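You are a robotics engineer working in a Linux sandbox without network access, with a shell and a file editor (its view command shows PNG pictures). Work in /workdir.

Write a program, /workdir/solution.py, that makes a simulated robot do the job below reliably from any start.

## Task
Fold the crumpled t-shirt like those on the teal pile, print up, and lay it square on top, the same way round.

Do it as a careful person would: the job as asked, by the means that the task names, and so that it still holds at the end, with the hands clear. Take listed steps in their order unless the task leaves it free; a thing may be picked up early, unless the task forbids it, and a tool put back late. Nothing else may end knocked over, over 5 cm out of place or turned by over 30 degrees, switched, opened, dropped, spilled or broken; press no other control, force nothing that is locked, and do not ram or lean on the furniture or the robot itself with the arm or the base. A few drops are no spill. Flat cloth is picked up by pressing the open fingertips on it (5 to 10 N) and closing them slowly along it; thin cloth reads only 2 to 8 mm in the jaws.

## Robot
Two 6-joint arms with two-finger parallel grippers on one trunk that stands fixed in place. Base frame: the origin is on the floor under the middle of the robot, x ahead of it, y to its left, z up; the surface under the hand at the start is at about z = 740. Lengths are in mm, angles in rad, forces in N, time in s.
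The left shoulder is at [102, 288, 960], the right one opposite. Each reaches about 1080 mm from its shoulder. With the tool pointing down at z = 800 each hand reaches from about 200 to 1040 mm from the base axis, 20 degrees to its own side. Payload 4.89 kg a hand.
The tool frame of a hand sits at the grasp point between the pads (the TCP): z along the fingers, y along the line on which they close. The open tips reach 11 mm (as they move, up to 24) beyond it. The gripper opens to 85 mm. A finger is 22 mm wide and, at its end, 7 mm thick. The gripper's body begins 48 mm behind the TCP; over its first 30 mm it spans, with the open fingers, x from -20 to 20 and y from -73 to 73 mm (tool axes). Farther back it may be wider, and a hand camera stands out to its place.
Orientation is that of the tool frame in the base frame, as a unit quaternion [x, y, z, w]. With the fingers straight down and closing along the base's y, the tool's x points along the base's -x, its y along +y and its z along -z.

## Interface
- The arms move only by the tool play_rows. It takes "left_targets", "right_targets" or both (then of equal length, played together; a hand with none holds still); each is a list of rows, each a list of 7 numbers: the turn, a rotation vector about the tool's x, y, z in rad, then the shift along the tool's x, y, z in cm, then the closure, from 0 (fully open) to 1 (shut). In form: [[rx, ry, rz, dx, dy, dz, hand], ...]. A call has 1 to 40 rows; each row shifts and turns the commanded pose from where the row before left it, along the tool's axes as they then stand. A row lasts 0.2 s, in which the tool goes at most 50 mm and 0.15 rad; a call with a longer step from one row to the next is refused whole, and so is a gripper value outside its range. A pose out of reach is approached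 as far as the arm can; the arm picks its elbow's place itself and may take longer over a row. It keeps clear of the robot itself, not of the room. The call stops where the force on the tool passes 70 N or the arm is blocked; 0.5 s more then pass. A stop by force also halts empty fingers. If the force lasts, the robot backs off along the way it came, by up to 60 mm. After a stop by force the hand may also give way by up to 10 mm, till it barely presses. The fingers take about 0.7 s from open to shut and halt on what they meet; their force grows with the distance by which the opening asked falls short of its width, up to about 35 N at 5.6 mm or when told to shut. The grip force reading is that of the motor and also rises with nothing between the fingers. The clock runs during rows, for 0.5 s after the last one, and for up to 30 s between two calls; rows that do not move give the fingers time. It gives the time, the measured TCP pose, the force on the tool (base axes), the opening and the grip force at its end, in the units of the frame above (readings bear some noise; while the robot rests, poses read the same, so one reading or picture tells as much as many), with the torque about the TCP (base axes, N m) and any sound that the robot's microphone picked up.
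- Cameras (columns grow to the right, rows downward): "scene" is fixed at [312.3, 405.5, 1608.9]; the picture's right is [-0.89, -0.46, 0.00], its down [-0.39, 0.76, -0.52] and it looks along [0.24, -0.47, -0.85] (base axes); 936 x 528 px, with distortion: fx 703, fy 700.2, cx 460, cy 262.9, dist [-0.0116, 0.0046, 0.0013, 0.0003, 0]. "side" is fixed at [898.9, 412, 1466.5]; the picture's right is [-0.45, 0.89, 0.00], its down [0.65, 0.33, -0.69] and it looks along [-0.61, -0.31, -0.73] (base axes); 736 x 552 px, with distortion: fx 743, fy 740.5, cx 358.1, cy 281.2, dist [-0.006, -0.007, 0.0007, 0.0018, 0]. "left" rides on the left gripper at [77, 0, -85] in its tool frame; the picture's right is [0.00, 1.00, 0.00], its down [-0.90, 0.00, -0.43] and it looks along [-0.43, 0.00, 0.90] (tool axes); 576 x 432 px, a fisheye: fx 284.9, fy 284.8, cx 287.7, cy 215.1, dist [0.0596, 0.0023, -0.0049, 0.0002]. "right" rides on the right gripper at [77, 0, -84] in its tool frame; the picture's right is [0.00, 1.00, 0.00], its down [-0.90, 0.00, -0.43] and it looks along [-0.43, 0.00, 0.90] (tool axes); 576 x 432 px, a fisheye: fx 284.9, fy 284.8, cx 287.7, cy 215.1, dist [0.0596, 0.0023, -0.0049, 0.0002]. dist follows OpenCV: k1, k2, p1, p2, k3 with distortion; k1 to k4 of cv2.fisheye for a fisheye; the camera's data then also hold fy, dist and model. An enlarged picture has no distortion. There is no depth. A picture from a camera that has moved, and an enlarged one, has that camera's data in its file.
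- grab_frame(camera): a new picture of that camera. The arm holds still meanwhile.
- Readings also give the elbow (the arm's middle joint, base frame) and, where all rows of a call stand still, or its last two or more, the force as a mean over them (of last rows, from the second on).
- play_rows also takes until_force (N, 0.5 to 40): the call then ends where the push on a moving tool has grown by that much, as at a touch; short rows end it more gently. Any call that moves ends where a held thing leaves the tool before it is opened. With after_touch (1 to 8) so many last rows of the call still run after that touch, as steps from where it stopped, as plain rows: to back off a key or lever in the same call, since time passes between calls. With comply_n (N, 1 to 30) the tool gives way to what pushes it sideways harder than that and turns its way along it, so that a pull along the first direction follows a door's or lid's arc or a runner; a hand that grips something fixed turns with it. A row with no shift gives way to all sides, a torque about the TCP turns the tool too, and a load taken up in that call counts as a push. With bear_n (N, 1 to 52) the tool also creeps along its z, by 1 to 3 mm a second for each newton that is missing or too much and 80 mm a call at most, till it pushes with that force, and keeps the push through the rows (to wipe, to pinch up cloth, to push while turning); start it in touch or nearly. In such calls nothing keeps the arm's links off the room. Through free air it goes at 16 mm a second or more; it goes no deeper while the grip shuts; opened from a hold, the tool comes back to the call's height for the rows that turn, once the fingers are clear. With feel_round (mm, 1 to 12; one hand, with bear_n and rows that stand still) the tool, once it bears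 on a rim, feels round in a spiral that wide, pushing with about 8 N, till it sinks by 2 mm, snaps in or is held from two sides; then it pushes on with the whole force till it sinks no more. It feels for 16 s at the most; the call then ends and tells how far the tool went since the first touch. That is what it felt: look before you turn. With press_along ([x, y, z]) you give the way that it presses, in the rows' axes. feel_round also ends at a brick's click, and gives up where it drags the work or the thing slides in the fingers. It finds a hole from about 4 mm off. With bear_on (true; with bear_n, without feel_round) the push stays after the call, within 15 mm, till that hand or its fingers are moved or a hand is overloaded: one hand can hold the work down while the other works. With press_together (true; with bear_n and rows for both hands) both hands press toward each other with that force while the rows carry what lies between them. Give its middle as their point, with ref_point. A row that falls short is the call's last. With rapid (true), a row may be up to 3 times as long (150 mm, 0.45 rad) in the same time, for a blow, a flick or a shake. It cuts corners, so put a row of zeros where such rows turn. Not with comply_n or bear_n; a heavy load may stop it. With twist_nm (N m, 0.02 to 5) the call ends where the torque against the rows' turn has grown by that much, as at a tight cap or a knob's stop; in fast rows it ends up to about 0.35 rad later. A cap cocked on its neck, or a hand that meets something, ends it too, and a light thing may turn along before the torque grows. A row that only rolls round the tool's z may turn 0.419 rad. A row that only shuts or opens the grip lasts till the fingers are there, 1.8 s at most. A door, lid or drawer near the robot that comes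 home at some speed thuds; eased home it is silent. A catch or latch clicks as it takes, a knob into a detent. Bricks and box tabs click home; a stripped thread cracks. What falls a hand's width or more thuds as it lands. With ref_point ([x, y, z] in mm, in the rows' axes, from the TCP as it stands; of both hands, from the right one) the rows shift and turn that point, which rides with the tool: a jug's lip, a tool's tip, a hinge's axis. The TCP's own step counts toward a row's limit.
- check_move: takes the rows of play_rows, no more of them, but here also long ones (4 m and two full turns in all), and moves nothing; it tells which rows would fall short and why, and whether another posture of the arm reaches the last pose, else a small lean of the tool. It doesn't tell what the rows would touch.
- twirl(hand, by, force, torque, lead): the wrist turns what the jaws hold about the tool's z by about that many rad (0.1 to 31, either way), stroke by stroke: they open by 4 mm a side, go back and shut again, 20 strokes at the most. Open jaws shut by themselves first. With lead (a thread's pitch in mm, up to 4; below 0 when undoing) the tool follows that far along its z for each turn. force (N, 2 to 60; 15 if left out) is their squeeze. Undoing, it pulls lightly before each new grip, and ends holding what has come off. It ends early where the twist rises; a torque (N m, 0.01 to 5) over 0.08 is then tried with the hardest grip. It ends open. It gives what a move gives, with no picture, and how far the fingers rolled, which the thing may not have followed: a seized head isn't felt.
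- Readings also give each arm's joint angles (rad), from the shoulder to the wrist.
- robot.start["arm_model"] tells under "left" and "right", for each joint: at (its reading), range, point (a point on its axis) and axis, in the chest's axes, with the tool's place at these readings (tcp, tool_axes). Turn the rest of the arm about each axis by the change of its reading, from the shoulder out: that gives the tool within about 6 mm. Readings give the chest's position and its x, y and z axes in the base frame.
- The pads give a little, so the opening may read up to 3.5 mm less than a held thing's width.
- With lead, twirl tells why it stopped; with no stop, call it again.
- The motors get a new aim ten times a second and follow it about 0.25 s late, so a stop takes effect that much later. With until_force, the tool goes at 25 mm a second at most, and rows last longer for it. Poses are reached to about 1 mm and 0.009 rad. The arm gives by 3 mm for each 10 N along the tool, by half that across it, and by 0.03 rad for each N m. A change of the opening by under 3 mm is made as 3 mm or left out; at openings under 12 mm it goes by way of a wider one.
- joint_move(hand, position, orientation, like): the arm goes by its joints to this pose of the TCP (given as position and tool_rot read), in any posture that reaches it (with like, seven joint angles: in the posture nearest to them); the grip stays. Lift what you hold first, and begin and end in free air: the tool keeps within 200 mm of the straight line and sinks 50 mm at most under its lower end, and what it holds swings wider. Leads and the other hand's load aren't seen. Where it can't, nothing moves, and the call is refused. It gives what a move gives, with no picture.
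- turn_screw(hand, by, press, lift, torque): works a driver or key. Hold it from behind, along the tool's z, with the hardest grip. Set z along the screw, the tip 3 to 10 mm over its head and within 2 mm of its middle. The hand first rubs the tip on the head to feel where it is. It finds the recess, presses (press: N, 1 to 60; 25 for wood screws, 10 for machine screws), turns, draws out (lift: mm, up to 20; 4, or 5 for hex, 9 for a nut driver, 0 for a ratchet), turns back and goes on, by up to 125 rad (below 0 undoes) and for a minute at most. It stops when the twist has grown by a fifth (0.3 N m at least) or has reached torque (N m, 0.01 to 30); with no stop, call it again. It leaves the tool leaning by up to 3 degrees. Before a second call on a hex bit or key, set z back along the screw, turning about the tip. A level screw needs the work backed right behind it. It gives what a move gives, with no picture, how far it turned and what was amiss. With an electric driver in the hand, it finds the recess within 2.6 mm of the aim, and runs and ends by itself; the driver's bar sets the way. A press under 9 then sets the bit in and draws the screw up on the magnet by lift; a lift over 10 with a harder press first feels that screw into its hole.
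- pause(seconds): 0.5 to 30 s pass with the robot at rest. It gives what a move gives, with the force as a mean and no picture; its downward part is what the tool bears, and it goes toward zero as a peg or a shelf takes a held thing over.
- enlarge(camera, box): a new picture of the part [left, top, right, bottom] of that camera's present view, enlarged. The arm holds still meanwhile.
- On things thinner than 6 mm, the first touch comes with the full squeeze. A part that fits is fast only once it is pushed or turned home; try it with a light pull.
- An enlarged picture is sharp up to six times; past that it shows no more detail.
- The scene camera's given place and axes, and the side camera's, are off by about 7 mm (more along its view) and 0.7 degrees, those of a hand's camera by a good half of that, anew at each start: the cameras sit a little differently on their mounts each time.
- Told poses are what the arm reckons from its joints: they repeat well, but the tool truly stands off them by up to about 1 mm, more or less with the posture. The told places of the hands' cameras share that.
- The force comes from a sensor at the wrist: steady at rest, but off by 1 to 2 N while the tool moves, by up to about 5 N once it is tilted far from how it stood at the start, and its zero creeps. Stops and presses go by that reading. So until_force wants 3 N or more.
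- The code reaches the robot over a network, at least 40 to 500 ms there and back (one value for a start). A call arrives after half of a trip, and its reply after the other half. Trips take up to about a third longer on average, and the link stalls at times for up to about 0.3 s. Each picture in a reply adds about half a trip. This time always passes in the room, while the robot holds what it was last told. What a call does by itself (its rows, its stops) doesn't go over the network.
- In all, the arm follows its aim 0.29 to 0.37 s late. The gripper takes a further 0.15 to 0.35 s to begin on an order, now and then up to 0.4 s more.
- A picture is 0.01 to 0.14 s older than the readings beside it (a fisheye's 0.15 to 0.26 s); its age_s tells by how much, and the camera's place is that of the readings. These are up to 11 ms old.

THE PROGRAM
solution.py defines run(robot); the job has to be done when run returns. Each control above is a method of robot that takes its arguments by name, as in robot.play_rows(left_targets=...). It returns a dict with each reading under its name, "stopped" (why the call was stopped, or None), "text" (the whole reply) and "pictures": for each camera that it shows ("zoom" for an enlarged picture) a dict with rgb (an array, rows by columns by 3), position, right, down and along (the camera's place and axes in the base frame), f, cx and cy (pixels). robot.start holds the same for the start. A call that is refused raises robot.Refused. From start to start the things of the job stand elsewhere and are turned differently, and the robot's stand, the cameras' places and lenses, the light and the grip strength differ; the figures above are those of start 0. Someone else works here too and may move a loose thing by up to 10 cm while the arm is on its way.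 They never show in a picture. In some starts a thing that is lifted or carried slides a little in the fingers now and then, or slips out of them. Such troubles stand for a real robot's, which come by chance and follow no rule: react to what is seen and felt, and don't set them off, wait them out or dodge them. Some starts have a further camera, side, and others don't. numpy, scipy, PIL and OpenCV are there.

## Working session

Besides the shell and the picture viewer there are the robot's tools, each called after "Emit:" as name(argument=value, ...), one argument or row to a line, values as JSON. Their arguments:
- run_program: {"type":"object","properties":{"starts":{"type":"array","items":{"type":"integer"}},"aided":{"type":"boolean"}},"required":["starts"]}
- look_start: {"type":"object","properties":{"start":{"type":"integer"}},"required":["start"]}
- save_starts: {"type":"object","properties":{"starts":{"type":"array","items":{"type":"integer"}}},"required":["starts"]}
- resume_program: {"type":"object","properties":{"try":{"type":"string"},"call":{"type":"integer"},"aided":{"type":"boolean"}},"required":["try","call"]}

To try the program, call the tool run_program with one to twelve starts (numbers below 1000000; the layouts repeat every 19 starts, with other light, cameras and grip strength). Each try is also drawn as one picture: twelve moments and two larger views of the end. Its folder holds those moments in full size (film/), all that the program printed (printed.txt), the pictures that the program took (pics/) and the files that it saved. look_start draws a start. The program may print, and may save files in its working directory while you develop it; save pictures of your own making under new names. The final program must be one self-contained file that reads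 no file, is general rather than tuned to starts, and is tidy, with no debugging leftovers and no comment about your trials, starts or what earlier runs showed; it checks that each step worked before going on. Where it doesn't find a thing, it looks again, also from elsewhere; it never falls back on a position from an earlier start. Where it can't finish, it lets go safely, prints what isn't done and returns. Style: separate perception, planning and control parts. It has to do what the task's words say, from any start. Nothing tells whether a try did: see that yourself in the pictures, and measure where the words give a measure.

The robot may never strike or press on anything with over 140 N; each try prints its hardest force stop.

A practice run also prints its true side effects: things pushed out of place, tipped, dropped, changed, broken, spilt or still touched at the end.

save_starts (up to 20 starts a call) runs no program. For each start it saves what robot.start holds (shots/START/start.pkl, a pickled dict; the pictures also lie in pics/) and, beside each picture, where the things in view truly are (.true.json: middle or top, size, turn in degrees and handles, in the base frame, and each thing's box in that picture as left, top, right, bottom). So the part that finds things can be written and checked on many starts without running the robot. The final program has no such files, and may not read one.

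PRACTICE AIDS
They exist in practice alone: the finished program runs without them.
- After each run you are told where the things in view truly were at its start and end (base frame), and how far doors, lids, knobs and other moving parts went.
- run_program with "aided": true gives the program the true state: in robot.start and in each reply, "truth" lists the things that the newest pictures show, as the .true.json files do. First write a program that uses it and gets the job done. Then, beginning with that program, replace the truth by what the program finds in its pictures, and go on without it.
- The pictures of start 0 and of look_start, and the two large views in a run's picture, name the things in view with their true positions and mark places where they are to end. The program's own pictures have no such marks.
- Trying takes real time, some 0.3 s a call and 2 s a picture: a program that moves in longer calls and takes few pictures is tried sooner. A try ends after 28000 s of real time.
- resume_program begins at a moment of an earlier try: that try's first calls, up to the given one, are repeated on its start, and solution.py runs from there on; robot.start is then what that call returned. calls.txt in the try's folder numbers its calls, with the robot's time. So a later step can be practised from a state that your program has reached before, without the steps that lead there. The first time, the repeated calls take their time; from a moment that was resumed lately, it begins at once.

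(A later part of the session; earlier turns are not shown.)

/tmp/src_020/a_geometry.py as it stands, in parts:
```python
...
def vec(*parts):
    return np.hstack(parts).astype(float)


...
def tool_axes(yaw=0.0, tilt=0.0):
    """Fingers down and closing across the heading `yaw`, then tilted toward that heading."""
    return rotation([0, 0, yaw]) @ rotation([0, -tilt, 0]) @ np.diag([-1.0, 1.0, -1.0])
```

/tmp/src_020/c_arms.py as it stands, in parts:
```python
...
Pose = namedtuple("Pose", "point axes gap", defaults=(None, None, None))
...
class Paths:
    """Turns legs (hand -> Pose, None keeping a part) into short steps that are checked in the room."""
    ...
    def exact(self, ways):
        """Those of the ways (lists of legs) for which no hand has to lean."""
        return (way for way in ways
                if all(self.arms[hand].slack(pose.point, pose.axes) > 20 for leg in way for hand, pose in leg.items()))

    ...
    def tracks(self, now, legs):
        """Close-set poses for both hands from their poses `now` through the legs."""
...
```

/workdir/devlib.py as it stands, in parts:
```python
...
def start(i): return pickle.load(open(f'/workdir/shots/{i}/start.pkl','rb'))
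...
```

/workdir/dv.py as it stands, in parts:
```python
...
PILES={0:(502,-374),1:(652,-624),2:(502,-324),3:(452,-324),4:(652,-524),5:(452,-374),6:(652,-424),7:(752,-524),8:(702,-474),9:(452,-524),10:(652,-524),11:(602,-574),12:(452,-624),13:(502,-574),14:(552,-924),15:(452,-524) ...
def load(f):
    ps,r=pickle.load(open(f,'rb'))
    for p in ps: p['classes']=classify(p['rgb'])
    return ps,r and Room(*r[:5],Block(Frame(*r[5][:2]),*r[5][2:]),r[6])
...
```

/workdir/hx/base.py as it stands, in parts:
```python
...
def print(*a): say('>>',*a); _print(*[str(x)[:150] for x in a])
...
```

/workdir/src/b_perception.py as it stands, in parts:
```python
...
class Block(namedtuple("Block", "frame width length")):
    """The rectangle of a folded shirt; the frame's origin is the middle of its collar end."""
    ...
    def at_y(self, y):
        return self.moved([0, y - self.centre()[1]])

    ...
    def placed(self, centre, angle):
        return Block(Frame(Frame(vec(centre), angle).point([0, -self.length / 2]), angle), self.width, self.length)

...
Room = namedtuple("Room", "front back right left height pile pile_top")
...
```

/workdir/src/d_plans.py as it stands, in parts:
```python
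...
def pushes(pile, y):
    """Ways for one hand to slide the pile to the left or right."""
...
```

```bash
cd /workdir && cat src/a_geometry.py src/c_arms.py src/e_control.py
```

```text
import itertools
import math
from collections import Counter, namedtuple
from contextlib import contextmanager

import cv2
import numpy as np
from scipy import ndimage as ndi
from scipy.spatial.transform import Rotation

HANDS = ("left", "right")
SIDE = {"left": 1, "right": -1}
OTHER = {"left": "right", "right": "left"}
UP = np.array([0.0, 0.0, 1.0])
FULL_GAP = 85.0


class Trouble(Exception):
    """A step cannot be planned or did not work."""


# --------------------------------------------------------------------------
# Geometry
# --------------------------------------------------------------------------

def vec(*parts):
    return np.hstack(parts).astype(float)


def norm(v):
    return np.linalg.norm(v, axis=-1)


def unit(v):
    return v / np.maximum(norm(v), 1e-9)[..., None]


def dot(a, b):
    return (a * b).sum(-1)


def heading(v):
    return math.atan2(v[1], v[0])


def direction(angle):
    return np.array([math.cos(angle), math.sin(angle)])


def across(v):
    """The plane vector a quarter turn to the left of v."""
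    return np.stack([-v[..., 1], v[..., 0]], -1)


def wrap(angle, period=2 * math.pi):
    return (angle + period / 2) % period - period / 2


def rotation(turn):
    turn = np.asarray(turn, float)
    return Rotation.from_rotvec(turn.reshape(-1, 3)).as_matrix().reshape(turn.shape + (3,))


def turn_between(first, second):
    """The rotation vector from one orientation to another, in the axes of the first."""
    change = np.swapaxes(first, -1, -2) @ second
    return Rotation.from_matrix(change.reshape(-1, 3, 3)).as_rotvec().reshape(change.shape[:-1])


def tool_axes(yaw=0.0, tilt=0.0):
    """Fingers down and closing across the heading `yaw`, then tilted toward that heading."""
    return rotation([0, 0, yaw]) @ rotation([0, -tilt, 0]) @ np.diag([-1.0, 1.0, -1.0])


# --------------------------------------------------------------------------
# Planning: arm paths
# --------------------------------------------------------------------------

Pose = namedtuple("Pose", "point axes gap", defaults=(None, None, None))


class Arm:
    """Closed-form model of one arm: its joint angles and a chain of spheres round its links."""

    HAND_SPHERES = np.array([[0, 52, -55, 20], [0, -52, -55, 20], [80, 0, -100, 20],
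                             [0, 0, -110, 45], [0, 0, -175, 45], [0, 0, -242, 55]], float)
    RADII = np.r_[[65] * 4, [58] * 2, [45] * 4, [55] * 2, HAND_SPHERES[:, 3]]

    def __init__(self, start, hand):
        model = start["arm_model"][hand]
        real = norm(np.array(model["axis"])) > 0.5
        points, axes = np.array(model["point"])[real], np.array(model["axis"])[real]
        links = norm(np.cross(np.diff(points, axis=0), axes[1]))
        self.side = SIDE[hand]
        self.limits = np.array(model["range"])[real]
        self.base = np.array(start["chest position"]) + points[0] @ np.array(start["chest axes"])
        self.upper, self.fore = links[1], links[2]
        self.offset = abs((points[4] - points[0]) @ axes[1])
        self.wrist = abs((points[5] - points[4]) @ axes[4])
        self.hand = (model["tcp"] - points[4]) @ model["tool_axes"][2]

    def _wrist(self, point, axes):
        """The arm's plane (outward, sideways), the wrist's offset and the forearm's end."""
        fingers = axes[..., 2]
        centre = point - self.hand * fingers - self.base
        radius = np.maximum(norm(centre[..., :2]), self.offset + 1)
        pan = np.arctan2(centre[..., 1], centre[..., 0]) + self.side * np.arcsin(self.offset / radius)
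        outward = np.stack([np.cos(pan), np.sin(pan), 0 * pan], -1)
        sideways = np.cross(UP, outward)
        link = unit(np.cross(fingers, sideways))
        end = centre - self.wrist * link + self.side * self.offset * sideways
        return pan, outward, sideways, link, end

    def slack(self, point, axes):
        """How much farther the arm could stretch at these poses."""
        return self.upper + self.fore - norm(self._wrist(point, axes)[-1])

    def solve(self, point, axes):
        """Joint angles, sphere centres and whether the pose is reached, for any number of poses."""
        pan, outward, sideways, link, end = self._wrist(point, axes)
        span = norm(end)
        elbow = np.arccos(np.clip((span ** 2 - self.upper ** 2 - self.fore ** 2)
                                  / (2 * self.upper * self.fore), -1, 1))
        lift = (np.arctan2(dot(end, outward), end[..., 2])
                - np.arctan2(self.fore * np.sin(elbow), self.upper + self.fore * np.cos(elbow)))
        bend = lift + elbow - np.arctan2(-link[..., 2], dot(link, outward))
        swing = np.arccos(np.clip(-self.side * dot(axes[..., 2], sideways), -1, 1))
        roll = -self.side * np.arctan2(dot(np.cross(-link, axes[..., 0]), axes[..., 2]),
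                                       dot(-link, axes[..., 0]))
        joints = np.stack([-self.side * pan, lift, elbow, bend, swing, roll], -1)
        reached = (np.all((joints > self.limits[:, 0] + 0.04) & (joints < self.limits[:, 1] - 0.04), -1)
                   & (span < self.upper + self.fore - 6) & (span > 175) & (np.sin(swing) > 0.25))
        upper = self.upper * (np.sin(lift)[..., None] * outward + np.cos(lift)[..., None] * UP)
        inward = -self.side * self.offset * sideways
        chain = ([inward + upper * t for t in (0.1, 0.4, 0.7, 1)] + [upper + inward / 2]
                 + [upper + (end - upper) * t for t in (0, 0.2, 0.4, 0.6, 0.8, 1)] + [end + inward])
        hand = point[..., None, :] + self.HAND_SPHERES[:, :3] @ np.swapaxes(axes, -1, -2)
        return joints, np.concatenate([self.base + np.stack(chain, -2), hand], -2), reached

    def lean(self, points, axes):
        """The orientations, leant outward just as far as reaching the points needs."""
        angles = np.linspace(0, 1.7, 35)
        hinge = unit(np.cross(points - self.base, UP))
        leant = rotation(hinge[:, None] * angles[:, None]) @ axes[:, None]
        slacks = np.maximum.accumulate(self.slack(points[:, None], leant), axis=1)
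        needed = [np.interp(20, row[:row.argmax() + 1], angles[:row.argmax() + 1]) for row in slacks]
        return rotation(hinge * np.array(needed)[:, None]) @ axes


class Paths:
    """Turns legs (hand -> Pose, None keeping a part) into short steps that are checked in the room."""

    def __init__(self, start):
        self.arms = {hand: Arm(start, hand) for hand in HANDS}
        self.room = None

    def clearance(self, spheres):
        """The least distance of an arm from the table, the pile and the walls."""
        room, (x, y, z) = self.room, np.moveaxis(spheres, -1, 0)
        if room is None:
            return np.full(x.shape[:-1], np.inf)
        from_pile = np.maximum(room.pile.distance(spheres[..., :2]), z - room.pile_top)
        gaps = np.minimum.reduce([z - room.height, room.back - x, y - room.right, from_pile])
        return (gaps - Arm.RADII).min(-1)

    def feasible(self, hand, point, axes):
        joints, spheres, reached = self.arms[hand].solve(point, axes)
        return joints, reached & (self.clearance(spheres) > 8)

    def exact(self, ways):
        """Those of the ways (lists of legs) for which no hand has to lean."""
        return (way for way in ways
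                if all(self.arms[hand].slack(pose.point, pose.axes) > 20 for leg in way for hand, pose in leg.items()))

    def in_view(self, hand, poses):
        """Chains of spheres round what a hand's camera sees of the robot: its fingers and the other arm."""
        own, other = poses[hand], poses[OTHER[hand]]
        fingers = [np.c_[own.point + np.array([[0, side * 47, 9], [0, side * 56, -30]]) @ own.axes.T, [13, 16]]
                   for side in (1, -1)]
        arm = np.c_[self.arms[OTHER[hand]].solve(other.point, other.axes)[1], Arm.RADII]
        return fingers + [np.vstack([arm[:12], arm[:11:-1], vec(other.point, 45)])]

    def first(self, now, options):
        """The first list of legs that the arms can follow from the poses `now`; None if there is none."""
        for legs in options:
            try:
                self.tracks(now, legs)
                return legs
            except Trouble:
                continue
        return None

    def tracks(self, now, legs):
        """Close-set poses for both hands from their poses `now` through the legs."""
        dense = {hand: [[part] for part in now[hand]] for hand in HANDS}
        for leg in legs:
            moves = {}
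            for hand in HANDS:
                first = Pose(*(parts[-1] for parts in dense[hand]))
                last = Pose(*(a if b is None else b for a, b in zip(first, leg.get(hand, Pose()))))
                moves[hand] = first, last, turn_between(first.axes, last.axes)
            count = int(max(max(norm(b.point - a.point) / 15, norm(turn) / 0.05)
                            for a, b, turn in moves.values())) + 1
            share = np.arange(1, count + 1)[:, None] / count
            for hand, (first, last, turn) in moves.items():
                dense[hand][0].extend(first.point + (last.point - first.point) * share)
                dense[hand][1].extend(first.axes @ rotation(turn * share))
                dense[hand][2].extend([last.gap] * count)
        tracks = {}
        for hand, parts in dense.items():
            points, axes, gaps = map(np.array, parts)
            if np.ptp(points, axis=0).any():
                axes[1:] = self.arms[hand].lean(points[1:], axes[1:])
            tracks[hand] = Pose(points, axes, gaps)
        self.check(tracks)
        return tracks

    def check(self, tracks):
        """A path may leave a tight spot, but it may not enter one."""
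        spheres = {}
        for hand, track in tracks.items():
            joints, spheres[hand], reached = self.arms[hand].solve(track.point, track.axes)
            if (~reached[1:] & reached[:-1]).any() or abs(np.diff(joints, axis=0)).max() > 1:
                raise Trouble(f"the {hand} hand cannot reach that far")
            clear = self.clearance(spheres[hand])
            if clear.min() < min(5, clear[0] - 3):
                raise Trouble(f"the {hand} arm would touch the room")
        apart = norm(spheres["left"][:, :, None] - spheres["right"][:, None]) - Arm.RADII[:, None] - Arm.RADII
        if apart.min() < min(30, apart[0].min() - 3):
            raise Trouble("the arms would meet")

    @staticmethod
    def thin(tracks, step):
        """The tracks in even rows of at most `step` mm."""
        turns = {hand: turn_between(t.axes[:-1], t.axes[1:]) for hand, t in tracks.items()}
        cost = np.max([np.maximum(norm(np.diff(t.point, axis=0)) / step, norm(turns[hand]) / (0.0029 * step))
                       for hand, t in tracks.items()], axis=0)
        total = np.r_[0, np.cumsum(cost + 1e-6)]
        marks = np.interp(np.linspace(0, total[-1], math.ceil(total[-1]) + 1), total, np.arange(len(total)))
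        index = np.minimum(marks.astype(int), len(cost) - 1)
        share = (marks - index)[:, None]
        return {hand: Pose(t.point[index] * (1 - share) + t.point[index + 1] * share,
                           t.axes[index] @ rotation(turns[hand][index] * share), t.gap[index + 1])
                for hand, t in tracks.items()}

# --------------------------------------------------------------------------
# Control
# --------------------------------------------------------------------------

FAST, BRISK, CALM, SLOW = 140, 100, 70, 40   # mm a row
PINCH_FORCE, CLAMP_FORCE, FIRM_GRIP = 7.0, 8.0, 12.0
SQUEEZE = 4.0                                # mm by which each hand presses in on the pile


class Hands:
    """Plays checked paths on the robot and makes sure that they were followed."""

    def __init__(self, robot):
        self.robot, self.state, self.paths = robot, robot.start, Paths(robot.start)
        self.gaps = {hand: FULL_GAP for hand in HANDS}

    def poses(self):
        return {hand: Pose(vec(self.state[hand + "_position"]),
                           Rotation.from_quat(self.state[hand + "_tool_rot"]).as_matrix(), self.gaps[hand])
                for hand in HANDS}

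    def holding(self):
        return [hand for hand in HANDS if self.gaps[hand] == 0
                and self.state[hand + "_finger_gap"] > 0.7 and self.state[hand + "_grip_force"] > 0.8]

    def span(self):
        return norm(vec(self.state["left_position"]) - self.state["right_position"])

    def call(self, rows, **options):
        try:
            self.state = self.robot.play_rows(**{hand + "_targets": r for hand, r in rows.items()}, **options)
        except self.robot.Refused as refusal:
            raise Trouble(f"a move was refused: {refusal}")
        for hand, r in rows.items():
            self.gaps[hand] = FULL_GAP * (1 - r[-1][6])

    def settle(self):
        self.state = self.robot.pause(seconds=1)

    def move(self, legs, step, **options):
        tracks, held = self.paths.thin(self.paths.tracks(self.poses(), legs), step), self.holding()
        rows = {}
        for hand in {hand for leg in legs for hand in leg}:
            points, axes, gaps = tracks[hand]
            shifts = (np.diff(points, axis=0)[:, None] @ axes[:-1])[:, 0] / 10
            rows[hand] = np.c_[turn_between(axes[:-1], axes[1:]), shifts, 1 - gaps[1:] / FULL_GAP].tolist()
        for first in range(0, len(tracks["left"].point) - 1, 40):
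            self.call({hand: r[first:first + 40] for hand, r in rows.items()},
                      **({"rapid": True} if step > 48 else options))
            if self.state["stopped"]:
                raise Trouble(f"a move was stopped: {self.state['stopped']}")
        for hand, pose in self.poses().items():
            if norm(pose.point - tracks[hand].point[-1]) > 20:
                raise Trouble(f"the {hand} hand fell short")
        self.check_hold(held)

    def check_hold(self, hands):
        for hand in set(hands) - set(self.holding()):
            raise Trouble(f"the {hand} hand has no cloth")

    def go(self, options, step):
        """Follows the first list of legs that the arms can follow."""
        legs = self.paths.first(self.poses(), options)
        if not legs:
            raise Trouble("the hands cannot get there")
        self.move(legs, step)
        return legs

    def begin(self, ways):
        """Takes empty hands, straight or by a detour, to the start of the first way that they can follow."""
        now = self.poses()
        detours = [[]] + [[{hand: Pose(vec(x, now[hand].point[1] + SIDE[hand] * out, max(now[hand].point[2], 1000)),
                                       tool_axes(yaw * yaw_of(now[hand].axes))) for hand in HANDS}]
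                          for yaw, out, x in itertools.product((1, 0), (0, 150), (560, 680))]
        for way, detour in itertools.product(ways, detours):
            if self.paths.first(now, [detour + way]):
                self.move(detour + way[:1], FAST)
                return way[1:]
        raise Trouble("the hands cannot get there")

    def travel(self, goals):
        self.begin([goal] for goal in goals)

    def lower(self, legs):
        """Goes down beside something hard, the last leg by touch."""
        self.move(legs[:1], SLOW)
        self.move(legs[1:2], 10, until_force=15)

    def set_gaps(self, hands, gaps, **options):
        self.call({hand: [[0.0] * 6 + [1 - gap / FULL_GAP] for gap in gaps] for hand in hands}, **options)

    def pinch(self, choices):
        """Presses the open fingertips on the cloth at the first poses that can be reached, and shuts them."""
        now = self.poses()
        legs = self.go((way for poses in choices for way in approaches(now, poses)), FAST)
        self.move([shifted(legs[-1], -23 * UP)], 20)
        empty = list(legs[-1])
        for gap in (PINCH_GAP, 62, 75):
            self.set_gaps(empty, [0.7 * gap, 0.4 * gap, 0], bear_n=PINCH_FORCE)
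            empty = [hand for hand in empty if hand not in self.holding()]
            if not empty or gap == 75:
                break
            now = self.poses()
            self.move([{hand: Pose(now[hand].point + 15 * UP) for hand in empty}], 20)
            self.set_gaps(empty, [gap + 14])
            self.move([{hand: Pose(now[hand].point) for hand in empty}], 20)
        self.check_hold(legs[-1])
        self.tighten()

    def tighten(self):
        """Shuts again those fingers that have halted on the soft cloth before they squeezed it."""
        for gap in (6, 4, 6, 8):
            weak = [hand for hand in self.holding() if self.state[hand + "_grip_force"] < FIRM_GRIP]
            if weak:
                self.set_gaps(weak, [gap, 0])

    def stretch(self, most, force):
        """Draws the hands apart until the cloth between them is taut."""
        now = self.poses()
        apart = unit(now["left"].point - now["right"].point)
        reach = max(most - self.span(), 10) / 2
        for share in (1, 0.7, 0.4, 0.1):
            ends = {hand: now[hand].point + SIDE[hand] * apart * reach * share for hand in HANDS}
            if all(self.paths.feasible(hand, ends[hand], now[hand].axes)[1] for hand in HANDS):
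                break
        count = math.ceil(reach * share / 20)
        self.call({hand: [[0.0, 0.0, 0.0, *((ends[hand] - pose.point) @ pose.axes / count / 10).tolist(), 1.0]] * count
                   for hand, pose in now.items()}, until_force=force)
        self.check_hold(HANDS)

    def clamp(self, poses):
        """Closes in toward the poses until both hands touch; gives the poses at which they would hold fast."""
        now, rows = self.poses(), {}
        for hand, pose in poses.items():
            inward = unit(pose.point - now[hand].point) @ now[hand].axes
            rows[hand] = [[0.0, 0.0, 0.0, *(inward * step / 10).tolist(), 0.0] for step in [5] * 2 + [2] * 17]
        self.call(rows, until_force=CLAMP_FORCE)
        if not self.state["stopped"]:
            raise Trouble("the hands did not meet the pile")
        now = self.poses()
        apart = unit(now["left"].point - now["right"].point)
        return {hand: pose._replace(point=pose.point - SIDE[hand] * SQUEEZE * apart) for hand, pose in now.items()}

    def release(self, hands):
        """Opens the fingers and draws them up out of the cloth."""
        self.set_gaps(hands, [PINCH_GAP])
        now = self.poses()
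        self.go(([{hand: Pose(now[hand].point + 70 * UP - back * now[hand].axes[:, 2]) for hand in hands}]
                 for back in (40, 0, -25)), 46)

    def pictures(self, hands):
        """New pictures from the hands' cameras, classified and with the robot masked out."""
        pictures = []
        for hand in hands:
            picture = dict(self.robot.grab_frame(camera=hand)["pictures"][hand])
            picture.update({key: vec(picture[key]) for key in ("position", "right", "down", "along")})
            picture["classes"] = classify(picture["rgb"])
            picture["free"] = free_sight(picture, self.paths.in_view(hand, self.poses()))
            pictures.append(picture)
        return pictures
```

```bash
cd /workdir && cat src/b_perception.py
```

```text
# --------------------------------------------------------------------------
# Perception
# --------------------------------------------------------------------------

TABLE = 740.0        # height of the work surface
CELL = 3.0           # size of a cell of the plan views


def project(picture, points):
    """Columns and rows at which a hand camera sees base-frame points; far off where it cannot."""
    offset = points - picture["position"]
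    x, y, z = (offset @ picture[axis] for axis in ("right", "down", "along"))
    radius = np.hypot(x, y) + 1e-9
    angle = np.arctan2(radius, z)
    scale = angle * np.polyval([*picture["dist"][3::-1], 1], angle ** 2) / radius
    scale = np.where(angle < 1.2, scale, 1e9)
    return picture["f"] * x * scale + picture["cx"], picture["fy"] * y * scale + picture["cy"]


def classify(rgb):
    """Per pixel: brightness, and whether it is teal cloth, yellow print or orange print."""
    image = cv2.GaussianBlur(rgb.astype("f4"), (0, 0), 0.7) + 1
    grey = image.mean(2)
    image /= np.median(image[grey > np.percentile(grey, 75)], axis=0)
    red, green, blue = np.moveaxis(image, 2, 0)
    teal = (red < 0.38 * (green + blue)) & (green > 0.06) & (green < 0.8) & (blue < 1.4 * green)
    warm = (blue < 0.55 * red) & (red > 0.25)
    yellow = warm & (green > 0.68 * red)
    return np.dstack([np.log(grey), teal, yellow, warm & ~yellow]).astype("f4")


def free_sight(picture, chains):
    """The pixels that no finger and no arm (chains of spheres: x, y, z, radius) hides."""
    free = np.ones(picture["rgb"].shape[:2], "u1")
    free[int(0.8 * len(free)):] = 0
    for chain in chains:
        chain = np.linspace(chain[:-1], chain[1:], 6).reshape(-1, 4)
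        columns, rows = project(picture, chain[:, :3])
        sizes = 1.3 * picture["f"] * chain[:, 3] / norm(chain[:, :3] - picture["position"])
        for column, row, size in zip(columns, rows, sizes):
            if abs(column) + abs(row) < 3000:
                cv2.circle(free, (int(column), int(row)), int(size), 0, -1)
    return free


def signed_depth(mask):
    """How far each cell lies inside a region; negative outside."""
    return (ndi.distance_transform_edt(mask) - ndi.distance_transform_edt(~mask) + 0.5 - mask) * CELL


class Patch:
    """A region of the plan, with its outline."""

    def __init__(self, mask, origin):
        cells = np.argwhere(mask)
        low = cells.min(0) - 60
        self.origin = origin + low * CELL
        self.points = origin + cells * CELL
        self.area = len(cells) * CELL ** 2
        self.centre = self.points.mean(0)
        self.mask = np.zeros(cells.max(0) - low + 60, bool)
        self.mask[tuple((cells - low).T)] = True
        self.depths = ndi.gaussian_filter(signed_depth(self.mask), 0.7)
        self.slopes = np.dstack(np.gradient(ndi.gaussian_filter(self.depths, 2)))
        contours = cv2.findContours(self.mask.astype("u1"), cv2.RETR_EXTERNAL, cv2.CHAIN_APPROX_NONE)[0]
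        line = ndi.gaussian_filter1d(max(contours, key=len)[:, 0, ::-1] * CELL, 1, axis=0, mode="wrap")
        length = np.r_[0, np.cumsum(norm(np.diff(line, axis=0)))]
        marks = np.arange(0, length[-1], 6.0)
        line = self.origin + np.c_[np.interp(marks, length, line[:, 0]), np.interp(marks, length, line[:, 1])]
        self.normals = -self.inward(line)
        self.outline = line + self.normals * CELL / 2

    @classmethod
    def of_polygon(cls, corners):
        origin = corners.min(0)
        fine = np.round((corners - origin) / CELL * 8).astype("i4")
        mask = np.zeros(fine.max(0) // 8 + 2, "u1")
        cv2.fillPoly(mask, [fine[:, ::-1].copy()], 1, shift=3)
        return cls(mask > 0, origin)

    def cell(self, points):
        index = np.clip(np.rint((points - self.origin) / CELL), 0, np.array(self.mask.shape) - 1).astype(int)
        return index[..., 0], index[..., 1]

    def depth(self, points):
        """How far points lie inside the outline; negative outside."""
        return self.depths[self.cell(points)]

    def inward(self, points):
        return unit(self.slopes[self.cell(points)])

    def tips(self):
        """The outline's jutting points as (point, inward direction, sharpness), the sharpest first."""
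        fill = ndi.gaussian_filter(self.mask.astype("f4"), 28 / CELL)[self.cell(self.outline)]
        found = []
        for index in np.argsort(fill):
            point = self.outline[index]
            if fill[index] < 0.44 and all(norm(point - other) > 60 for other, _, _ in found):
                near = self.points[norm(self.points - point) < 50]
                found.append((point, unit(near.mean(0) - point), 1 - 2 * fill[index]))
        return found


class Plan:
    """What the pictures show on a level plane. Cloth is where no picture sees anything else."""

    def __init__(self, pictures, low, high, height=TABLE + 4):
        self.origin = np.array(low, float)
        self.grid = np.stack(np.meshgrid(*(np.arange(a, b, CELL) for a, b in zip(low, high)), indexing="ij"), -1)
        points = np.dstack([self.grid, np.full(self.grid.shape[:2], height)])
        layers = []
        for picture in pictures:
            maps = [part.astype("f4") for part in project(picture, points)]
            layer = cv2.remap(picture["classes"], *maps, cv2.INTER_LINEAR)
            layer[cv2.remap(picture["free"], *maps, cv2.INTER_NEAREST) == 0] = np.nan
            layers.append(layer)
        layers = np.array(layers)
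        sees = ~np.isnan(layers[..., 0])
        self.seen = sees.any(0)
        self.brightness = layers[..., 0]
        self.yellow, self.orange = (np.nansum(layers[..., k], 0) > 0.4 * sees.sum(0) for k in (2, 3))
        depths = np.zeros(sees.shape)
        for depth, layer, visible in zip(depths, layers, sees):
            cloth = ndi.binary_fill_holes(ndi.binary_closing(layer[..., 1:].sum(-1) > 0.5, iterations=2))
            depth[visible] = signed_depth(cloth | ~visible)[visible]
        self.cloth = (depths.sum(0) > 0) & (depths.min(0) > -5)
        self.parallax = np.ptp(depths, axis=0) * sees.all(0)

    def patches(self, allowed=True):
        """The larger pieces of cloth, the largest first."""
        labels, count = ndi.label(ndi.binary_opening(ndi.binary_fill_holes(self.cloth & allowed)))
        sizes = np.bincount(labels.ravel())[1:] * CELL ** 2
        return [Patch(labels == k + 1, self.origin) for k in np.argsort(-sizes) if sizes[k] > 12000]

    def parallax_at(self, point):
        """How far the pictures disagree about the outline here: little where it lies on the plane."""
        return self.parallax[norm(self.grid - point) < 25].mean()

    def squares(self, patch):
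        """The middles of the print's yellow and orange squares on a patch; None for a hidden one."""
        middles = []
        for colour in (self.yellow, self.orange):
            marks = ndi.binary_opening(ndi.binary_fill_holes(colour), iterations=2) & (patch.depth(self.grid) > 0)
            labels, count = ndi.label(ndi.binary_closing(marks, iterations=2))
            square = self.grid[labels == np.bincount(labels.ravel())[1:].argmax() + 1] if count else []
            middles.append(vec(cv2.minAreaRect(square.astype("f4"))[0]) if len(square) * CELL ** 2 > 1500 else None)
        return middles

    def edge(self, axis, start, sign, band):
        """Where the bare table top ends, going from `start` along an axis within a band of the other."""
        grid = np.moveaxis(self.grid, axis, 0)[::sign]
        along, other = grid[:, 0, axis], grid[0, :, 1 - axis]
        bare = np.where(ndi.binary_dilation(self.cloth, iterations=8), np.nan, self.brightness)
        bare = np.moveaxis(bare, axis + 1, 0)[::sign, :, (other > band[0]) & (other < band[1])]
        steps = np.diff(bare, axis=0).reshape(len(bare) - 1, -1)
        slope = np.array([np.nanmedian(step) if np.isfinite(step).sum() > 20 else 0 for step in steps])
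        falls = np.flatnonzero(((along[1:] - start) * sign > 0) & (np.convolve(slope, np.ones(10), "same") < -0.09))
        if not len(falls):
            raise Trouble("an edge of the table is not in view")
        return along[1 + falls[0] + slope[falls[0]:falls[0] + 20].argmin()]


class Frame(namedtuple("Frame", "origin angle")):
    """A place and heading on the plan. A shirt's x runs across it, its y from the collar to the hem."""

    def vector(self, local):
        axis = direction(self.angle)
        return np.asarray(local, float) @ np.array([axis, across(axis)])

    def point(self, local):
        return self.origin + self.vector(local)

    def local(self, points):
        return Frame(0, -self.angle).vector(points - self.origin)

    def relative(self, frame):
        """Another frame as seen from this one."""
        return Frame(self.local(frame.origin), wrap(frame.angle - self.angle))

    def absolute(self, frame):
        return Frame(self.point(frame.origin), self.angle + frame.angle)


# The flat shirt: half of its outline from the back of the neck round to the hem, and its print.
HALF_OUTLINE = np.array([[0, 26], [42, 20], [76, 0], [92, 15], [201, 56], [358, 168],
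                         [282, 287], [236, 268], [235, 665]], float)
SHIRT = Patch.of_polygon(np.vstack([HALF_OUTLINE, HALF_OUTLINE[:0:-1] * [-1, 1]]))
LENGTH = HALF_OUTLINE[-1, 1]
PRINT_LEVEL, PRINT_PITCH = 196.0, 138.0


def print_frame(yellow, orange):
    """The shirt's frame as its two coloured squares give it, if both show at their proper distance."""
    if yellow is None or orange is None or abs(norm(yellow - orange) / PRINT_PITCH - 1) > 0.2:
        return None
    frame = Frame((yellow + orange) / 2, heading(yellow - orange))
    return Frame(frame.point([0, -PRINT_LEVEL]), frame.angle)


class Match:
    """The pose of the flat shirt that explains most of a patch's outline."""

    def __init__(self, patch, squares):
        self.patch = patch
        frames = [self.refine(frame) for frame in self.guesses()]
        printed = print_frame(*squares)
        if printed:
            frames.append(self.refine(printed))

        def shows_print(frame):
            spots = [frame.point([side * PRINT_PITCH / 2, PRINT_LEVEL]) for side in (1, -1)]
            return sum(seen is not None and norm(seen - spot) < 50 for seen, spot in zip(squares, spots))

        scores = [self.score(frame.local(patch.outline), Frame(0, -frame.angle).vector(patch.normals), 7)
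                  * 6 + 200 * shows_print(frame) for frame in frames]
        self.frame, self.quality = frames[np.argmax(scores)], max(scores)
        self.print_up = shows_print(self.frame) > 0

    @staticmethod
    def score(points, normals, spread):
        depth = SHIRT.depth(points)
        along = np.exp(-0.5 * (depth / spread) ** 2) * (dot(SHIRT.inward(points), normals) < -0.85)
        return (along - np.clip((-depth - 15) / 40, 0, 0.6)).sum(-1)

    def guesses(self):
        """The best distinct ways of laying a piece of the shirt's outline on a piece of the patch's."""
        def pieces(outline, every):
            ahead, behind = np.roll(outline, -7, 0)[::every], np.roll(outline, 7, 0)[::every]
            return (ahead + behind) / 2 @ [1, 1j], unit(ahead - behind) @ [1, 1j]

        (places, runs), (own_places, own_runs) = pieces(self.patch.outline, 8), pieces(SHIRT.outline, 2)
        turns = (runs[:, None] / own_runs).ravel()
        origins = np.repeat(places, len(own_places)) - turns * np.tile(own_places, len(places))
        points = (self.patch.outline[::5] @ [1, 1j] - origins[:, None]) / turns[:, None]
        normals = self.patch.normals[::5] @ [1, 1j] / turns[:, None]
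        scores = self.score(np.dstack([points.real, points.imag]), np.dstack([normals.real, normals.imag]), 12)
        kept = []
        for k in np.argsort(-scores)[:300]:
            if len(kept) < 12 and all(abs(origins[k] - origins[j]) + 300 * abs(turns[k] - turns[j]) > 60 for j in kept):
                kept.append(k)
        return [Frame(vec(origins[k].real, origins[k].imag), np.angle(turns[k])) for k in kept]

    def refine(self, frame, centre=np.zeros(2), radius=np.inf, spreads=(20, 14, 10, 8, 7, 7)):
        """The frame moved to fit the patch's outline, within a radius round a point of the shirt."""
        lever = min(radius, 300)
        for spread in spreads:
            points = frame.local(self.patch.outline)
            depth, inward = SHIRT.depth(points), SHIRT.inward(points)
            agree = (dot(frame.vector(inward), self.patch.normals) < -0.8) & (norm(points - centre) < radius)
            weight = np.exp(-0.25 * (depth / spread) ** 2) * agree
            rates = np.c_[inward, dot(across(points - centre), inward) / lever] * weight[:, None]
            change = np.linalg.solve(rates.T @ rates + 0.3 * np.eye(3), rates.T @ (depth * weight))
            moved = Frame(frame.point(centre + change[:2]), frame.angle + change[2] / lever)
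            frame = Frame(moved.point(-centre), moved.angle)
        return frame

    def fits(self, frame):
        """Which points of the flat shirt's outline the patch's outline follows."""
        points = frame.point(SHIRT.outline)
        return ((abs(self.patch.depth(points)) < 10)
                & (dot(self.patch.inward(points), frame.vector(SHIRT.normals)) < -0.75))

    def part(self, centre, radius):
        """The frame of the part of the shirt round a point of its outline, if that part lies flat."""
        frame = self.refine(self.frame, centre, radius, (45, 35, 25, 18, 12, 9, 7))
        near = norm(SHIRT.outline - centre) < radius
        if self.fits(frame)[near].mean() > 0.7 and abs(wrap(frame.angle - self.frame.angle)) < 0.4:
            return frame
        return None


class Block(namedtuple("Block", "frame width length")):
    """The rectangle of a folded shirt; the frame's origin is the middle of its collar end."""

    def centre(self):
        return self.frame.point([0, self.length / 2])

    def moved(self, shift):
        return Block(Frame(self.frame.origin + shift, self.frame.angle), self.width, self.length)

    def at_y(self, y):
        return self.moved([0, y - self.centre()[1]])

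    def upright(self):
        """Whether its collar points ahead, as on the pile at its own place, rather than sideways."""
        return abs(math.sin(self.frame.angle)) > 0.7

    def placed(self, centre, angle):
        return Block(Frame(Frame(vec(centre), angle).point([0, -self.length / 2]), angle), self.width, self.length)

    def distance(self, points):
        return (abs(self.frame.local(points) - [0, self.length / 2]) - [self.width / 2, self.length / 2]).max(-1)


Room = namedtuple("Room", "front back right left height pile pile_top")


def boxiness(patch):
    """The share of its smallest enclosing rectangle that a patch fills."""
    return patch.area / np.prod(np.array(cv2.minAreaRect(patch.points.astype("f4"))[1]) + CELL)


def squared_frame(patch, frame):
    """A shirt's frame, turned about its print until it runs along the patch's long edges."""
    pivot, angle = frame.point([0, PRINT_LEVEL]), frame.angle
    for _ in range(2):
        turned = Frame(pivot, angle)
        points, normals = turned.local(patch.outline), Frame(0, -angle).vector(patch.normals)
        sides = [points[side * normals[:, 0] > 0.9] for side in (1, -1)]
        angle -= np.mean([np.polyfit(side[:, 1], side[:, 0], 1)[0] for side in sides if len(side) > 10] or [0])
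    return Frame(Frame(pivot, angle).point([0, -PRINT_LEVEL]), angle)


def borders(patch, frame):
    """A folded shirt's outline points in its frame: the side at -x, the side at +x, the end at +y."""
    points, normals = frame.local(patch.outline), Frame(0, -frame.angle).vector(patch.normals)
    return points[normals[:, 0] < -0.7], points[normals[:, 0] > 0.7], points[normals[:, 1] > 0.7]


class Folded(Block):
    """A shirt that lies print up with its sides folded under, and how neat it is."""

    @classmethod
    def of(cls, plan, patch):
        frame = print_frame(*plan.squares(patch))
        if not frame or boxiness(patch) < 0.7:
            return None
        frame = squared_frame(patch, frame)
        edges = borders(patch, frame)
        low, high, end = (np.median(edge[:, axis]) for edge, axis in zip(edges, (0, 0, 1)))
        points = frame.local(patch.outline)
        tips = [min(points[(side * points[:, 0] > 30) & (side * points[:, 0] < 115)], key=lambda p: p[1],
                    default=np.zeros(2)) for side in (1, -1)]
        collar = np.mean(tips, axis=0)
        self = cls(Frame(frame.point([(low + high) / 2, collar[1]]), frame.angle), high - low, end - collar[1])
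        self.off_centre = (collar[0] - low - high) / 2
        self.jutting = self.distance(patch.outline).max()
        self.fill = boxiness(patch)
        return self if self.width < 380 else None

    def flaw(self, width):
        """The worst fault of a shirt whose sides are folded to a width, as a share of what may pass."""
        return max(abs(self.width - width) / 16, abs(self.off_centre) / 13, self.jutting / 16,
                   abs(self.length - LENGTH) / 35, (0.96 - self.fill) / 0.08)


def locate_print(pictures, near, height):
    """The frame of a folded shirt near a place, from its print and its long edges, and its patch."""
    plan = Plan(pictures, near - 330, near + 330, height)
    patch = max(plan.patches(), key=lambda p: p.depth(near), default=None)
    frame = patch and print_frame(*plan.squares(patch))
    if not frame:
        raise Trouble("the pile's print is not in view")
    return squared_frame(patch, frame), patch


def measure_pile(pictures, near):
    """The top shirt of the pile and its height, from two pictures of its print."""
    eyes = np.array([picture["position"] for picture in pictures])
    spots = np.array([locate_print([picture], near, TABLE)[0].point([0, PRINT_LEVEL]) for picture in pictures])
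    slopes = (eyes[:, :2] - spots) / (eyes[:, 2:] - TABLE)
    top = TABLE - (spots[0] - spots[1]) @ (slopes[0] - slopes[1]) / norm(slopes[0] - slopes[1]) ** 2
    frame, patch = locate_print(pictures, near, top - 0.3 * (top - TABLE))
    low, high = frame.local(patch.outline).min(0), frame.local(patch.outline).max(0)
    return Block(frame, 2 * min(-low[0], high[0]), high[1]), top


def stacking_flaw(pile, frame, patch):
    """The worst fault of a shirt on the pile, from its frame and the outline of both, as a share of what may pass."""
    aside, ahead = pile.frame.local(frame.point([0, PRINT_LEVEL])) - [0, PRINT_LEVEL]
    edges = borders(patch, frame)
    jutting = [np.percentile(sign * edge[:, axis], 98) - np.median(sign * edge[:, axis])
               for edge, axis, sign in zip(edges, (0, 0, 1), (-1, 1, 1))]
    return max(abs(aside) / 22, abs(ahead) / 30, abs(wrap(frame.angle - pile.frame.angle)) / 0.08,
               pile.distance(patch.outline).max() / 27, max(jutting) / 15)


def measure_room(pictures, pile, pile_top):
    plan = Plan(pictures, (100, -1400), (1500, 1400), TABLE)
    x, y = pile.centre()
    front, back = (plan.edge(0, x, sign, (y - 150, y + 900)) for sign in (-1, 1))
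    right, left = (plan.edge(1, y, sign, (front + 20, back - 60)) for sign in (-1, 1))
    return Room(front, back, right, left, TABLE, pile, pile_top)
```

```bash
cd /workdir && cat hx/base.py hx/stop.py hx/easy.py hx/res.py mk.py sm.sh ed.py cl.py; nproc; free -g
```

```text
# ---- dev harness: logging
import os as _os, re as _re, time as _time, pickle as _pickle, sys as _sys, traceback as _tb
_log=open('log.txt','a',buffering=1); _t0=_time.time(); _n=[0]
def say(*a): _print(*a,file=_log)
_print=print
def print(*a): say('>>',*a); _print(*[str(x)[:150] for x in a])
def _who(): return '/'.join([f.name for f in _tb.extract_stack() if f.filename==_who.__code__.co_filename and f.name not in('run','work','step','_call','_who','call','move','set_gaps','_pictures','f','go','begin','<genexpr>')][-2:])
_oc=Hands.call
def _call(s,rows,**o):
    _oc(s,rows,**o); _n[0]+=1; st=s.state
    say(f"#{_n[0]} {_who()} n{len(next(iter(rows.values())))} real {_time.time()-_t0:.0f} clk {st['clock']} {(st['stopped'] or '')[:70]}",*[f"{h[0]}{np.round(st[h+'_position']).astype(int).tolist()} F{st[h+'_contact_force']} gap {st[h+'_finger_gap']} gf {st[h+'_grip_force']}" for h in HANDS if h in rows])
    extra=[l[:200] for l in st['text'].split('\n') if l and not _re.match(r'(clock|left_|right_|chest|left joints|right joints|stopped in row)',l)]
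    if extra: say('    ',extra)
Hands.call=_call
_op=Hands.pictures
def _pictures(s,hands):
    ps=_op(s,hands); _n[0]+=len(ps)
    _pickle.dump(([{k:v for k,v in p.items() if k!='classes'} for p in ps],s.paths.room and [*s.paths.room[:5],[*s.paths.room.pile.frame,*s.paths.room.pile[1:]],s.paths.room.pile_top]),open(f'p{_n[0]:03d}.pkl','wb')); say(f'#{_n[0]} pictures',hands); return ps
Hands.pictures=_pictures
def snap(job,cam='scene'):
    r=job.hands.robot.grab_frame(camera=cam); _n[0]+=1; cv2.imwrite(f's{_n[0]:03d}_{cam}.jpg',r['pictures'][cam]['rgb'][:,:,::-1]); return r
_os_=Bench.survey
def _survey(s):
    _os_(s); r=s.room; say('room',np.round(r[:5]),'pile',r.pile.centre().round(),round(math.degrees(r.pile.frame.angle),1),np.round(r.pile[1:]),round(r.pile_top))
Bench.survey=_survey
_om=Match.__init__
def _match(s,patch,sq):
    _om(s,patch,sq); say('match',round(s.quality),'up',s.print_up,'area',patch.area,[''.join(k[0] for k in('shoulder','hem','corner') if getattr(Side(s,g),k)) for g in (1,-1)])
Match.__init__=_match
def _wrap(name,c=Job):
    o=getattr(c,name)
    def f(s,*a,**k): say('DO',name); return o(s,*a,**k)
    setattr(c,name,f)
for _k in('draw_out','open_out','fold_sides','roll','clear_pile','set_aside','change_sides'): _wrap(_k)
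for _k in('slide_pile','turn_pile'): _wrap(_k,Bench)
START=int(_re.search(r'start(\d+)',_os.getcwd()).group(1))
_fo=Folded.of.__func__
def _fof(c,plan,patch):
    f=_fo(c,plan,patch)
    if f: say('folded',f.centre().round(),round(math.degrees(f.frame.angle),1),'w',round(f.width),'l',round(f.length),'off',round(f.off_centre),'jut',round(f.jutting),'box',round(boxiness(patch),2),'flaw',round(f.flaw(STRIP_WIDTHS.mean()),2))
    return f
Folded.of=classmethod(_fof)
_lp=Bench.find_pile
def _lap(s):
    was=s.room.pile; p=_lp(s); say('pile',p.centre().round(),round(math.degrees(p.frame.angle),1),'moved',was.frame.local(p.centre()).round()-[0,round(p.length/2)]); return p
Bench.find_pile=_lap
_sf=stacking_flaw
def stacking_flaw(pile,frame,patch):
    f=_sf(pile,frame,patch); l=pile.frame.local(patch.outline)-[0,pile.length/2]; r=pile.frame.relative(frame)
    say('STACK',round(f,2),'print',(pile.frame.local(frame.point([0,PRINT_LEVEL]))-[0,PRINT_LEVEL]).round(),round(math.degrees(r.angle),1),'box',l.min(0).round(),l.max(0).round(),'pile',np.round(pile[1:]),'jut',[round(np.percentile(g*e[:,a],98)-np.median(g*e[:,a])) for e,a,g in zip(borders(patch,frame),(0,0,1),(-1,1,1))]); return f
_gf=Hands.pictures
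def _pictures(s,hands):
    class R:
        def grab_frame(_,**k):
            r=rob.grab_frame(**k); t=[x for x in r.get('truth',[]) if 'shirt' in x['name']]
            if len(t)>1 and len(hands)==1: say('   truth',[[x['centre'],x.get('neck') or x.get('turn_deg',x.get('turn'))] for x in t])
            return r
    rob=s.robot; s.robot=R()
    try: return _gf(s,hands)
    finally: s.robot=rob
Hands.pictures=_pictures
_why=[]; _ot=Paths.tracks
def _tracks(s,now,legs):
    try: return _ot(s,now,legs)
    except Trouble as t: _why.append(str(t)[4:]); raise
Paths.tracks=_tracks
_og=Hands.go
def go(s,options,step):
    del _why[:]
    try: return _og(s,options,step)
    except Trouble as t: say('WHY',_who(),dict(Counter(_why))); raise
Hands.go=go
_ob=Hands.begin
def begin(s,ways):
    del _why[:]
    try: return _ob(s,ways)
    except Trouble as t: say('WHY',_who(),dict(Counter(_why))); raise
Hands.begin=begin
_rc=Job.recover
def recover(s):
    s.tried['rec']+=1
    if s.tried['rec']>2 or s.hands.state['clock']>420 or s.pile_out: say('>> HARNESS STOP'); s.hands.release(HANDS); raise SystemExit
    _rc(s)
Job.recover=recover
_stp=Job.step
def step(s):
    if s.hands.state['clock']>330: say('>> HARNESS STOP'); raise SystemExit
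    _stp(s)
Job.step=step
_run=run
def run(robot):
    try: _run(robot)
    except SystemExit: pass
Job.leniency=lambda s,w:9 if w=='stack' else 2
# ---- dev harness: resuming
def resumed(robot,pkl):
    say('start keys',list(robot.start))
    first=_pickle.load(open(f'/workdir/shots/{START%19}/start.pkl','rb'))
    for k,v in first.items():
        if k in('arm_model','chest position','chest axes'): robot.start.setdefault(k,v)
    job=Job(robot); ps,r=_pickle.load(open('/workdir/runs/'+pkl,'rb'))
    job.room=job.paths.room=Room(*r[:5],Block(Frame(*r[5][:2]),*r[5][2:]),r[6])
    if 'left_position' not in robot.start: job.hands.state=robot.pause(seconds=0.5)
    job.hands.gaps={h:(0 if job.hands.state[h+'_finger_gap']<15 else FULL_GAP) for h in HANDS}
    for p in ps: p['classes']=classify(p['rgb'])
    room=job.room
    plan=Plan(ps,(room.front-12,room.right),(room.back,room.left)); patch=plan.patches(room.pile.distance(plan.grid)>45)[0]
    return job,plan,patch
def shot(job,tag,cams=HANDS):
    for c in cams:
        r=job.hands.robot.grab_frame(camera=c); _n[0]+=1; cv2.imwrite(f'x_{tag}_{c}.jpg',r['pictures'][c]['rgb'][:,:,::-1])
"""concatenate the parts; with an argument, append a dev harness"""
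import sys,glob
src='\n\n'.join(open(f).read() for f in sorted(glob.glob('/workdir/src/[a-z]_*.py')))
open('/workdir/final.py','w').write(src)
if len(sys.argv)>1:
    src+='\n\n'+open('/workdir/hx/base.py').read()+'\n\n'+''.join(open(f'/workdir/hx/{a}.py').read() for a in sys.argv[1:] if a!='base')
open('/workdir/solution.py','w').write(src)
#!/bin/bash
for d in "$@"; do echo -n "${d##*/}: "; grep -E "^(match|DO|>>|folded|WHY|STACK|Traceback|${P:-xx})" $d/log.txt | cut -c1-160 | sed -E "s/match //; s/area ([0-9]+)[0-9]{3}\.0/a\1/; s/Trying again//; s/up False/-/; s/up True/UP/; s/DO //; s/'//g; s/_pile//; s/ +/ /g" | uniq | tr '\n' ';' | cut -c1-${W:-700}; echo; done
def sub(p,*pairs):
    p='/workdir/'+p; s=open(p).read()
    for a,b in zip(pairs[::2],pairs[1::2]):
        assert s.count(a)==1,(p,a,s.count(a)); s=s.replace(a,b)
    open(p,'w').write(s)
def between(p,a,b,new):
    p='/workdir/'+p; s=open(p).read(); i=s.index(a); j=s.index(b,i+1) if b else len(s)
    open(p,'w').write(s[:i]+new+s[j:])
"""cl.py pkl[:x,y[,z]] ... : ortho close-ups"""
from dv import *
ims=[]
for a in sys.argv[1:]:
    f,*o=a.split(':'); ps,r=load(f)
    c=[float(v) for v in o[0].split(',')] if o else [*r.pile.centre(),785]
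    for p in ps[:1]:
        im=np.ascontiguousarray(ortho(p,c[2] if len(c)>2 else 748,(c[0]-250,c[0]+250),(c[1]-250,c[1]+250),1.,False)); im=(255*(im/255.)**.65).astype('u1')
        cv2.putText(im,f[-20:],(3,14),0,.5,(255,0,0),1); ims.append(im)
cv2.imwrite('v/a.png',sheet(ims,3))
2
               total        used        free      shared  buff/cache   available
Mem:               3           0           3           0           0           3
Swap:              0           0           0
```

```bash
cd /workdir && cat t_lane.py | head -60; cat dv.py | head -50; ls shots | head -30
```

```text
from dv import *
st=pickle.load(open('shots/12/start.pkl','rb')); P=Paths(st)
now={h:view_pose((400,SIDE[h]*300,1300),.5) for h in HANDS}
def test(px,py,ym,way,xs=None):
    home=Block(None,276,351).placed((px,py),math.pi/2); room=Room(px-255,px+545,py-268,py+1188,740,home,778)
    xs=xs or max(room.front+30,380)+145
    strip=Block(None,284,655).placed((xs,ym),math.pi if way<0 else 0)
    stand=home._replace(frame=Frame(strip.frame.point([0,strip.length+22]),strip.frame.angle)); bay=home.moved([0,stand.frame.point([0,home.length/2+70])[1]-py])
    if ym+330>room.left or ym-330<room.right+20 or bay.centre()[1]-240<room.right or stand.centre()[1]+150>room.left or bay.centre()[1]+120>room.left: return '  .  '
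    P.room=room._replace(pile_top=740); o=''
    def idx(ways): return next((k for k,w in enumerate(ways) if any(P.exact([w])) and P.first(now,[w,[{h:Pose(vec(560,SIDE[h]*300+w[0]['left'].point[1]/2,1000),tool_axes()) for h in HANDS}]+w] if len(w[0])==2 else [w])),None)
    f=lambda k:'X' if k is None else '0123456789abcdefghijklmnopqrstuvwxyz'[k]
    o+=f(idx(turns(bay,stand)))+f(idx(turns(stand,bay)))
    P.room=room._replace(pile=stand)
    spots=[Spot(strip.frame.point([s*122,366]),strip.frame.vector([0,1])) for s in (1,-1)]
    c=roll_choices(P,spots,stand,778)
    if not c: return o+' X '
    legs=tow_legs(P,c[0],roll_stops(fingertips(c[0]),stand,778))
    if not legs: return o+' x '
    return o+('L' if c[0]['left'].point[0]>c[0]['right'].point[0] else 'R')+'%d%d'%tuple(min(9,round(10*max(math.acos(-p.axes[2,2]) for p in l.values()))) for l in (c[0],legs[-1]))
from multiprocessing import Pool
way=int(sys.argv[1]); ys=np.arange(150,481,55)*-way
def row(p): return f'{p} '+' '.join(test(*p,y,way) for y in ys)
print(' '*11,'   '.join(f'{y:3d}' for y in ys))
with Pool(2) as pl: print('\n'.join(pl.map(row,sorted(set(PILES.values()),key=lambda p:p[::-1]),1)))
import pickle,glob,time,sys,re
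for f in ('a_geometry','b_perception','c_arms','d_plans'): exec(compile(open(f'/workdir/src/{f}.py').read(),f,'exec'))
from devlib import load_pic, sheet, ortho
sys.path.insert(0,'/workdir/sim')
PILES={0:(502,-374),1:(652,-624),2:(502,-324),3:(452,-324),4:(652,-524),5:(452,-374),6:(652,-424),7:(752,-524),8:(702,-474),9:(452,-524),10:(652,-524),11:(602,-574),12:(452,-624),13:(502,-574),14:(552,-924),15:(452,-524),16:(702,-674),17:(502,-324),18:(452,-524)}
def load(f):
    ps,r=pickle.load(open(f,'rb'))
    for p in ps: p['classes']=classify(p['rgb'])
    return ps,r and Room(*r[:5],Block(Frame(*r[5][:2]),*r[5][2:]),r[6])
def number(f): return int(re.search(r'start(\d+)',f).group(1))
0
1
10
11
12
13
14
15
16
17
18
2
3
4
5
6
7
8
9
```

```bash
cd /workdir && export OMP_NUM_THREADS=1 && python3 - <<'EOF'
from dv import *
st=pickle.load(open('shots/12/start.pkl','rb')); P=Paths(st)
for n in (14,16):
  px,py=PILES[n]
  home=Block(None,276,351).placed((px,py),math.pi/2); room=Room(px-255,px+545,py-268,py+1188,740,home,740); P.room=room
  now={'left':Pose(vec(680,room.left-110,1590),tool_axes(),0),'right':Pose(vec(330,max(-620,room.right+230),1300),tool_axes(),85)}
  def why(pile,y):
    o=[]
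    for w in pushes(pile,y):
        h=list(w[0])[0]
        if not any(P.exact([w])): o.append(h[0]+':lean'); continue
        n2={**now,h:w[0][h]} if h=='right' else {'left':w[0][h],'right':now['right']}
        try: P.tracks(n2,w[1:]); o.append(h[0]+':OK')
        except Trouble as t: o.append(h[0]+':'+str(t)[-9:])
    return ' '.join(o)
  y=room.left-150
  print(n,y); print(why(home,y)); 
  for m in (-400,-200,0): print(m,why(home,m),'\n   ',why(home.at_y(m),y))
  print('back',why(home.at_y(-100),py))
EOF
```

```text
14 114
r:OK l:lean r:OK l:lean r:OK l:lean r:OK l:lean r:OK l:lean r:OK l:lean
-400 r:OK l:lean r:OK l:lean r:OK l:lean r:OK l:lean r:OK l:lean r:OK l:lean 
    r:OK l:lean r:OK l:lean r:OK l:lean r:OK l:lean r:OK l:lean r:OK l:lean
-200 r:OK l:lean r:OK l:lean r:OK l:lean r:OK l:lean r:OK l:lean r:OK l:lean 
    r:OK l:lean r:OK l:lean r:OK l:lean r:OK l:OK r:OK l:OK r:OK l:OK
0 r:OK l:lean r:OK l:lean r:OK l:lean r:OK l:lean r:OK l:lean r:OK l:lean 
    r:OK l:OK r:OK l:OK r:OK l:OK r:OK l:OK r:OK l:OK r:OK l:OK
back r:OK l:lean r:OK l:lean r:OK l:lean r:OK l:lean r:OK l:lean r:OK l:lean
16 364
r:OK l:lean r:OK l:lean r:lean l:lean r:lean l:lean r:lean l:lean r:lean l:lean
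-400 r:OK l:lean r:OK l:lean r:OK l:lean r:OK l:lean r:OK l:lean r:OK l:lean 
    r:OK l:lean r:OK l:lean r:lean l:lean r:lean l:lean r:lean l:lean r:lean l:lean
-200 r:OK l:lean r:OK l:lean r:OK l:lean r:OK l:lean r:OK l:lean r:OK l:lean 
    r:OK l:lean r:OK l:lean r:lean l:lean r:lean l:lean r:lean l:lean r:lean l:lean
0 r:OK l:lean r:OK l:lean r:OK l:lean r:OK l:lean r:OK l:lean r:OK l:lean 
    r:OK l:lean r:OK l:OK r:lean l:OK r:lean l:OK r:lean l:OK r:lean l:OK
back r:OK l:lean r:OK l:lean r:OK l:lean r:OK l:lean r:OK l:lean r:OK l:lean
```

```bash
cd /workdir && export OMP_NUM_THREADS=1 && ls loc | tail -5; d=$(ls -d loc/*start16* | tail -1); grep -n -B6 -A3 WHY $d/log.txt | head -40 | cut -c1-220; grep room $d/log.txt | head -2
```

```text
t_start2_2
t_start3_2
t_start3_3
t_start5_5
t_start7_3
room [ 448. 1249. -944.  514.  740.] pile [ 705. -676.] 90.1 [293. 387.] 780
```

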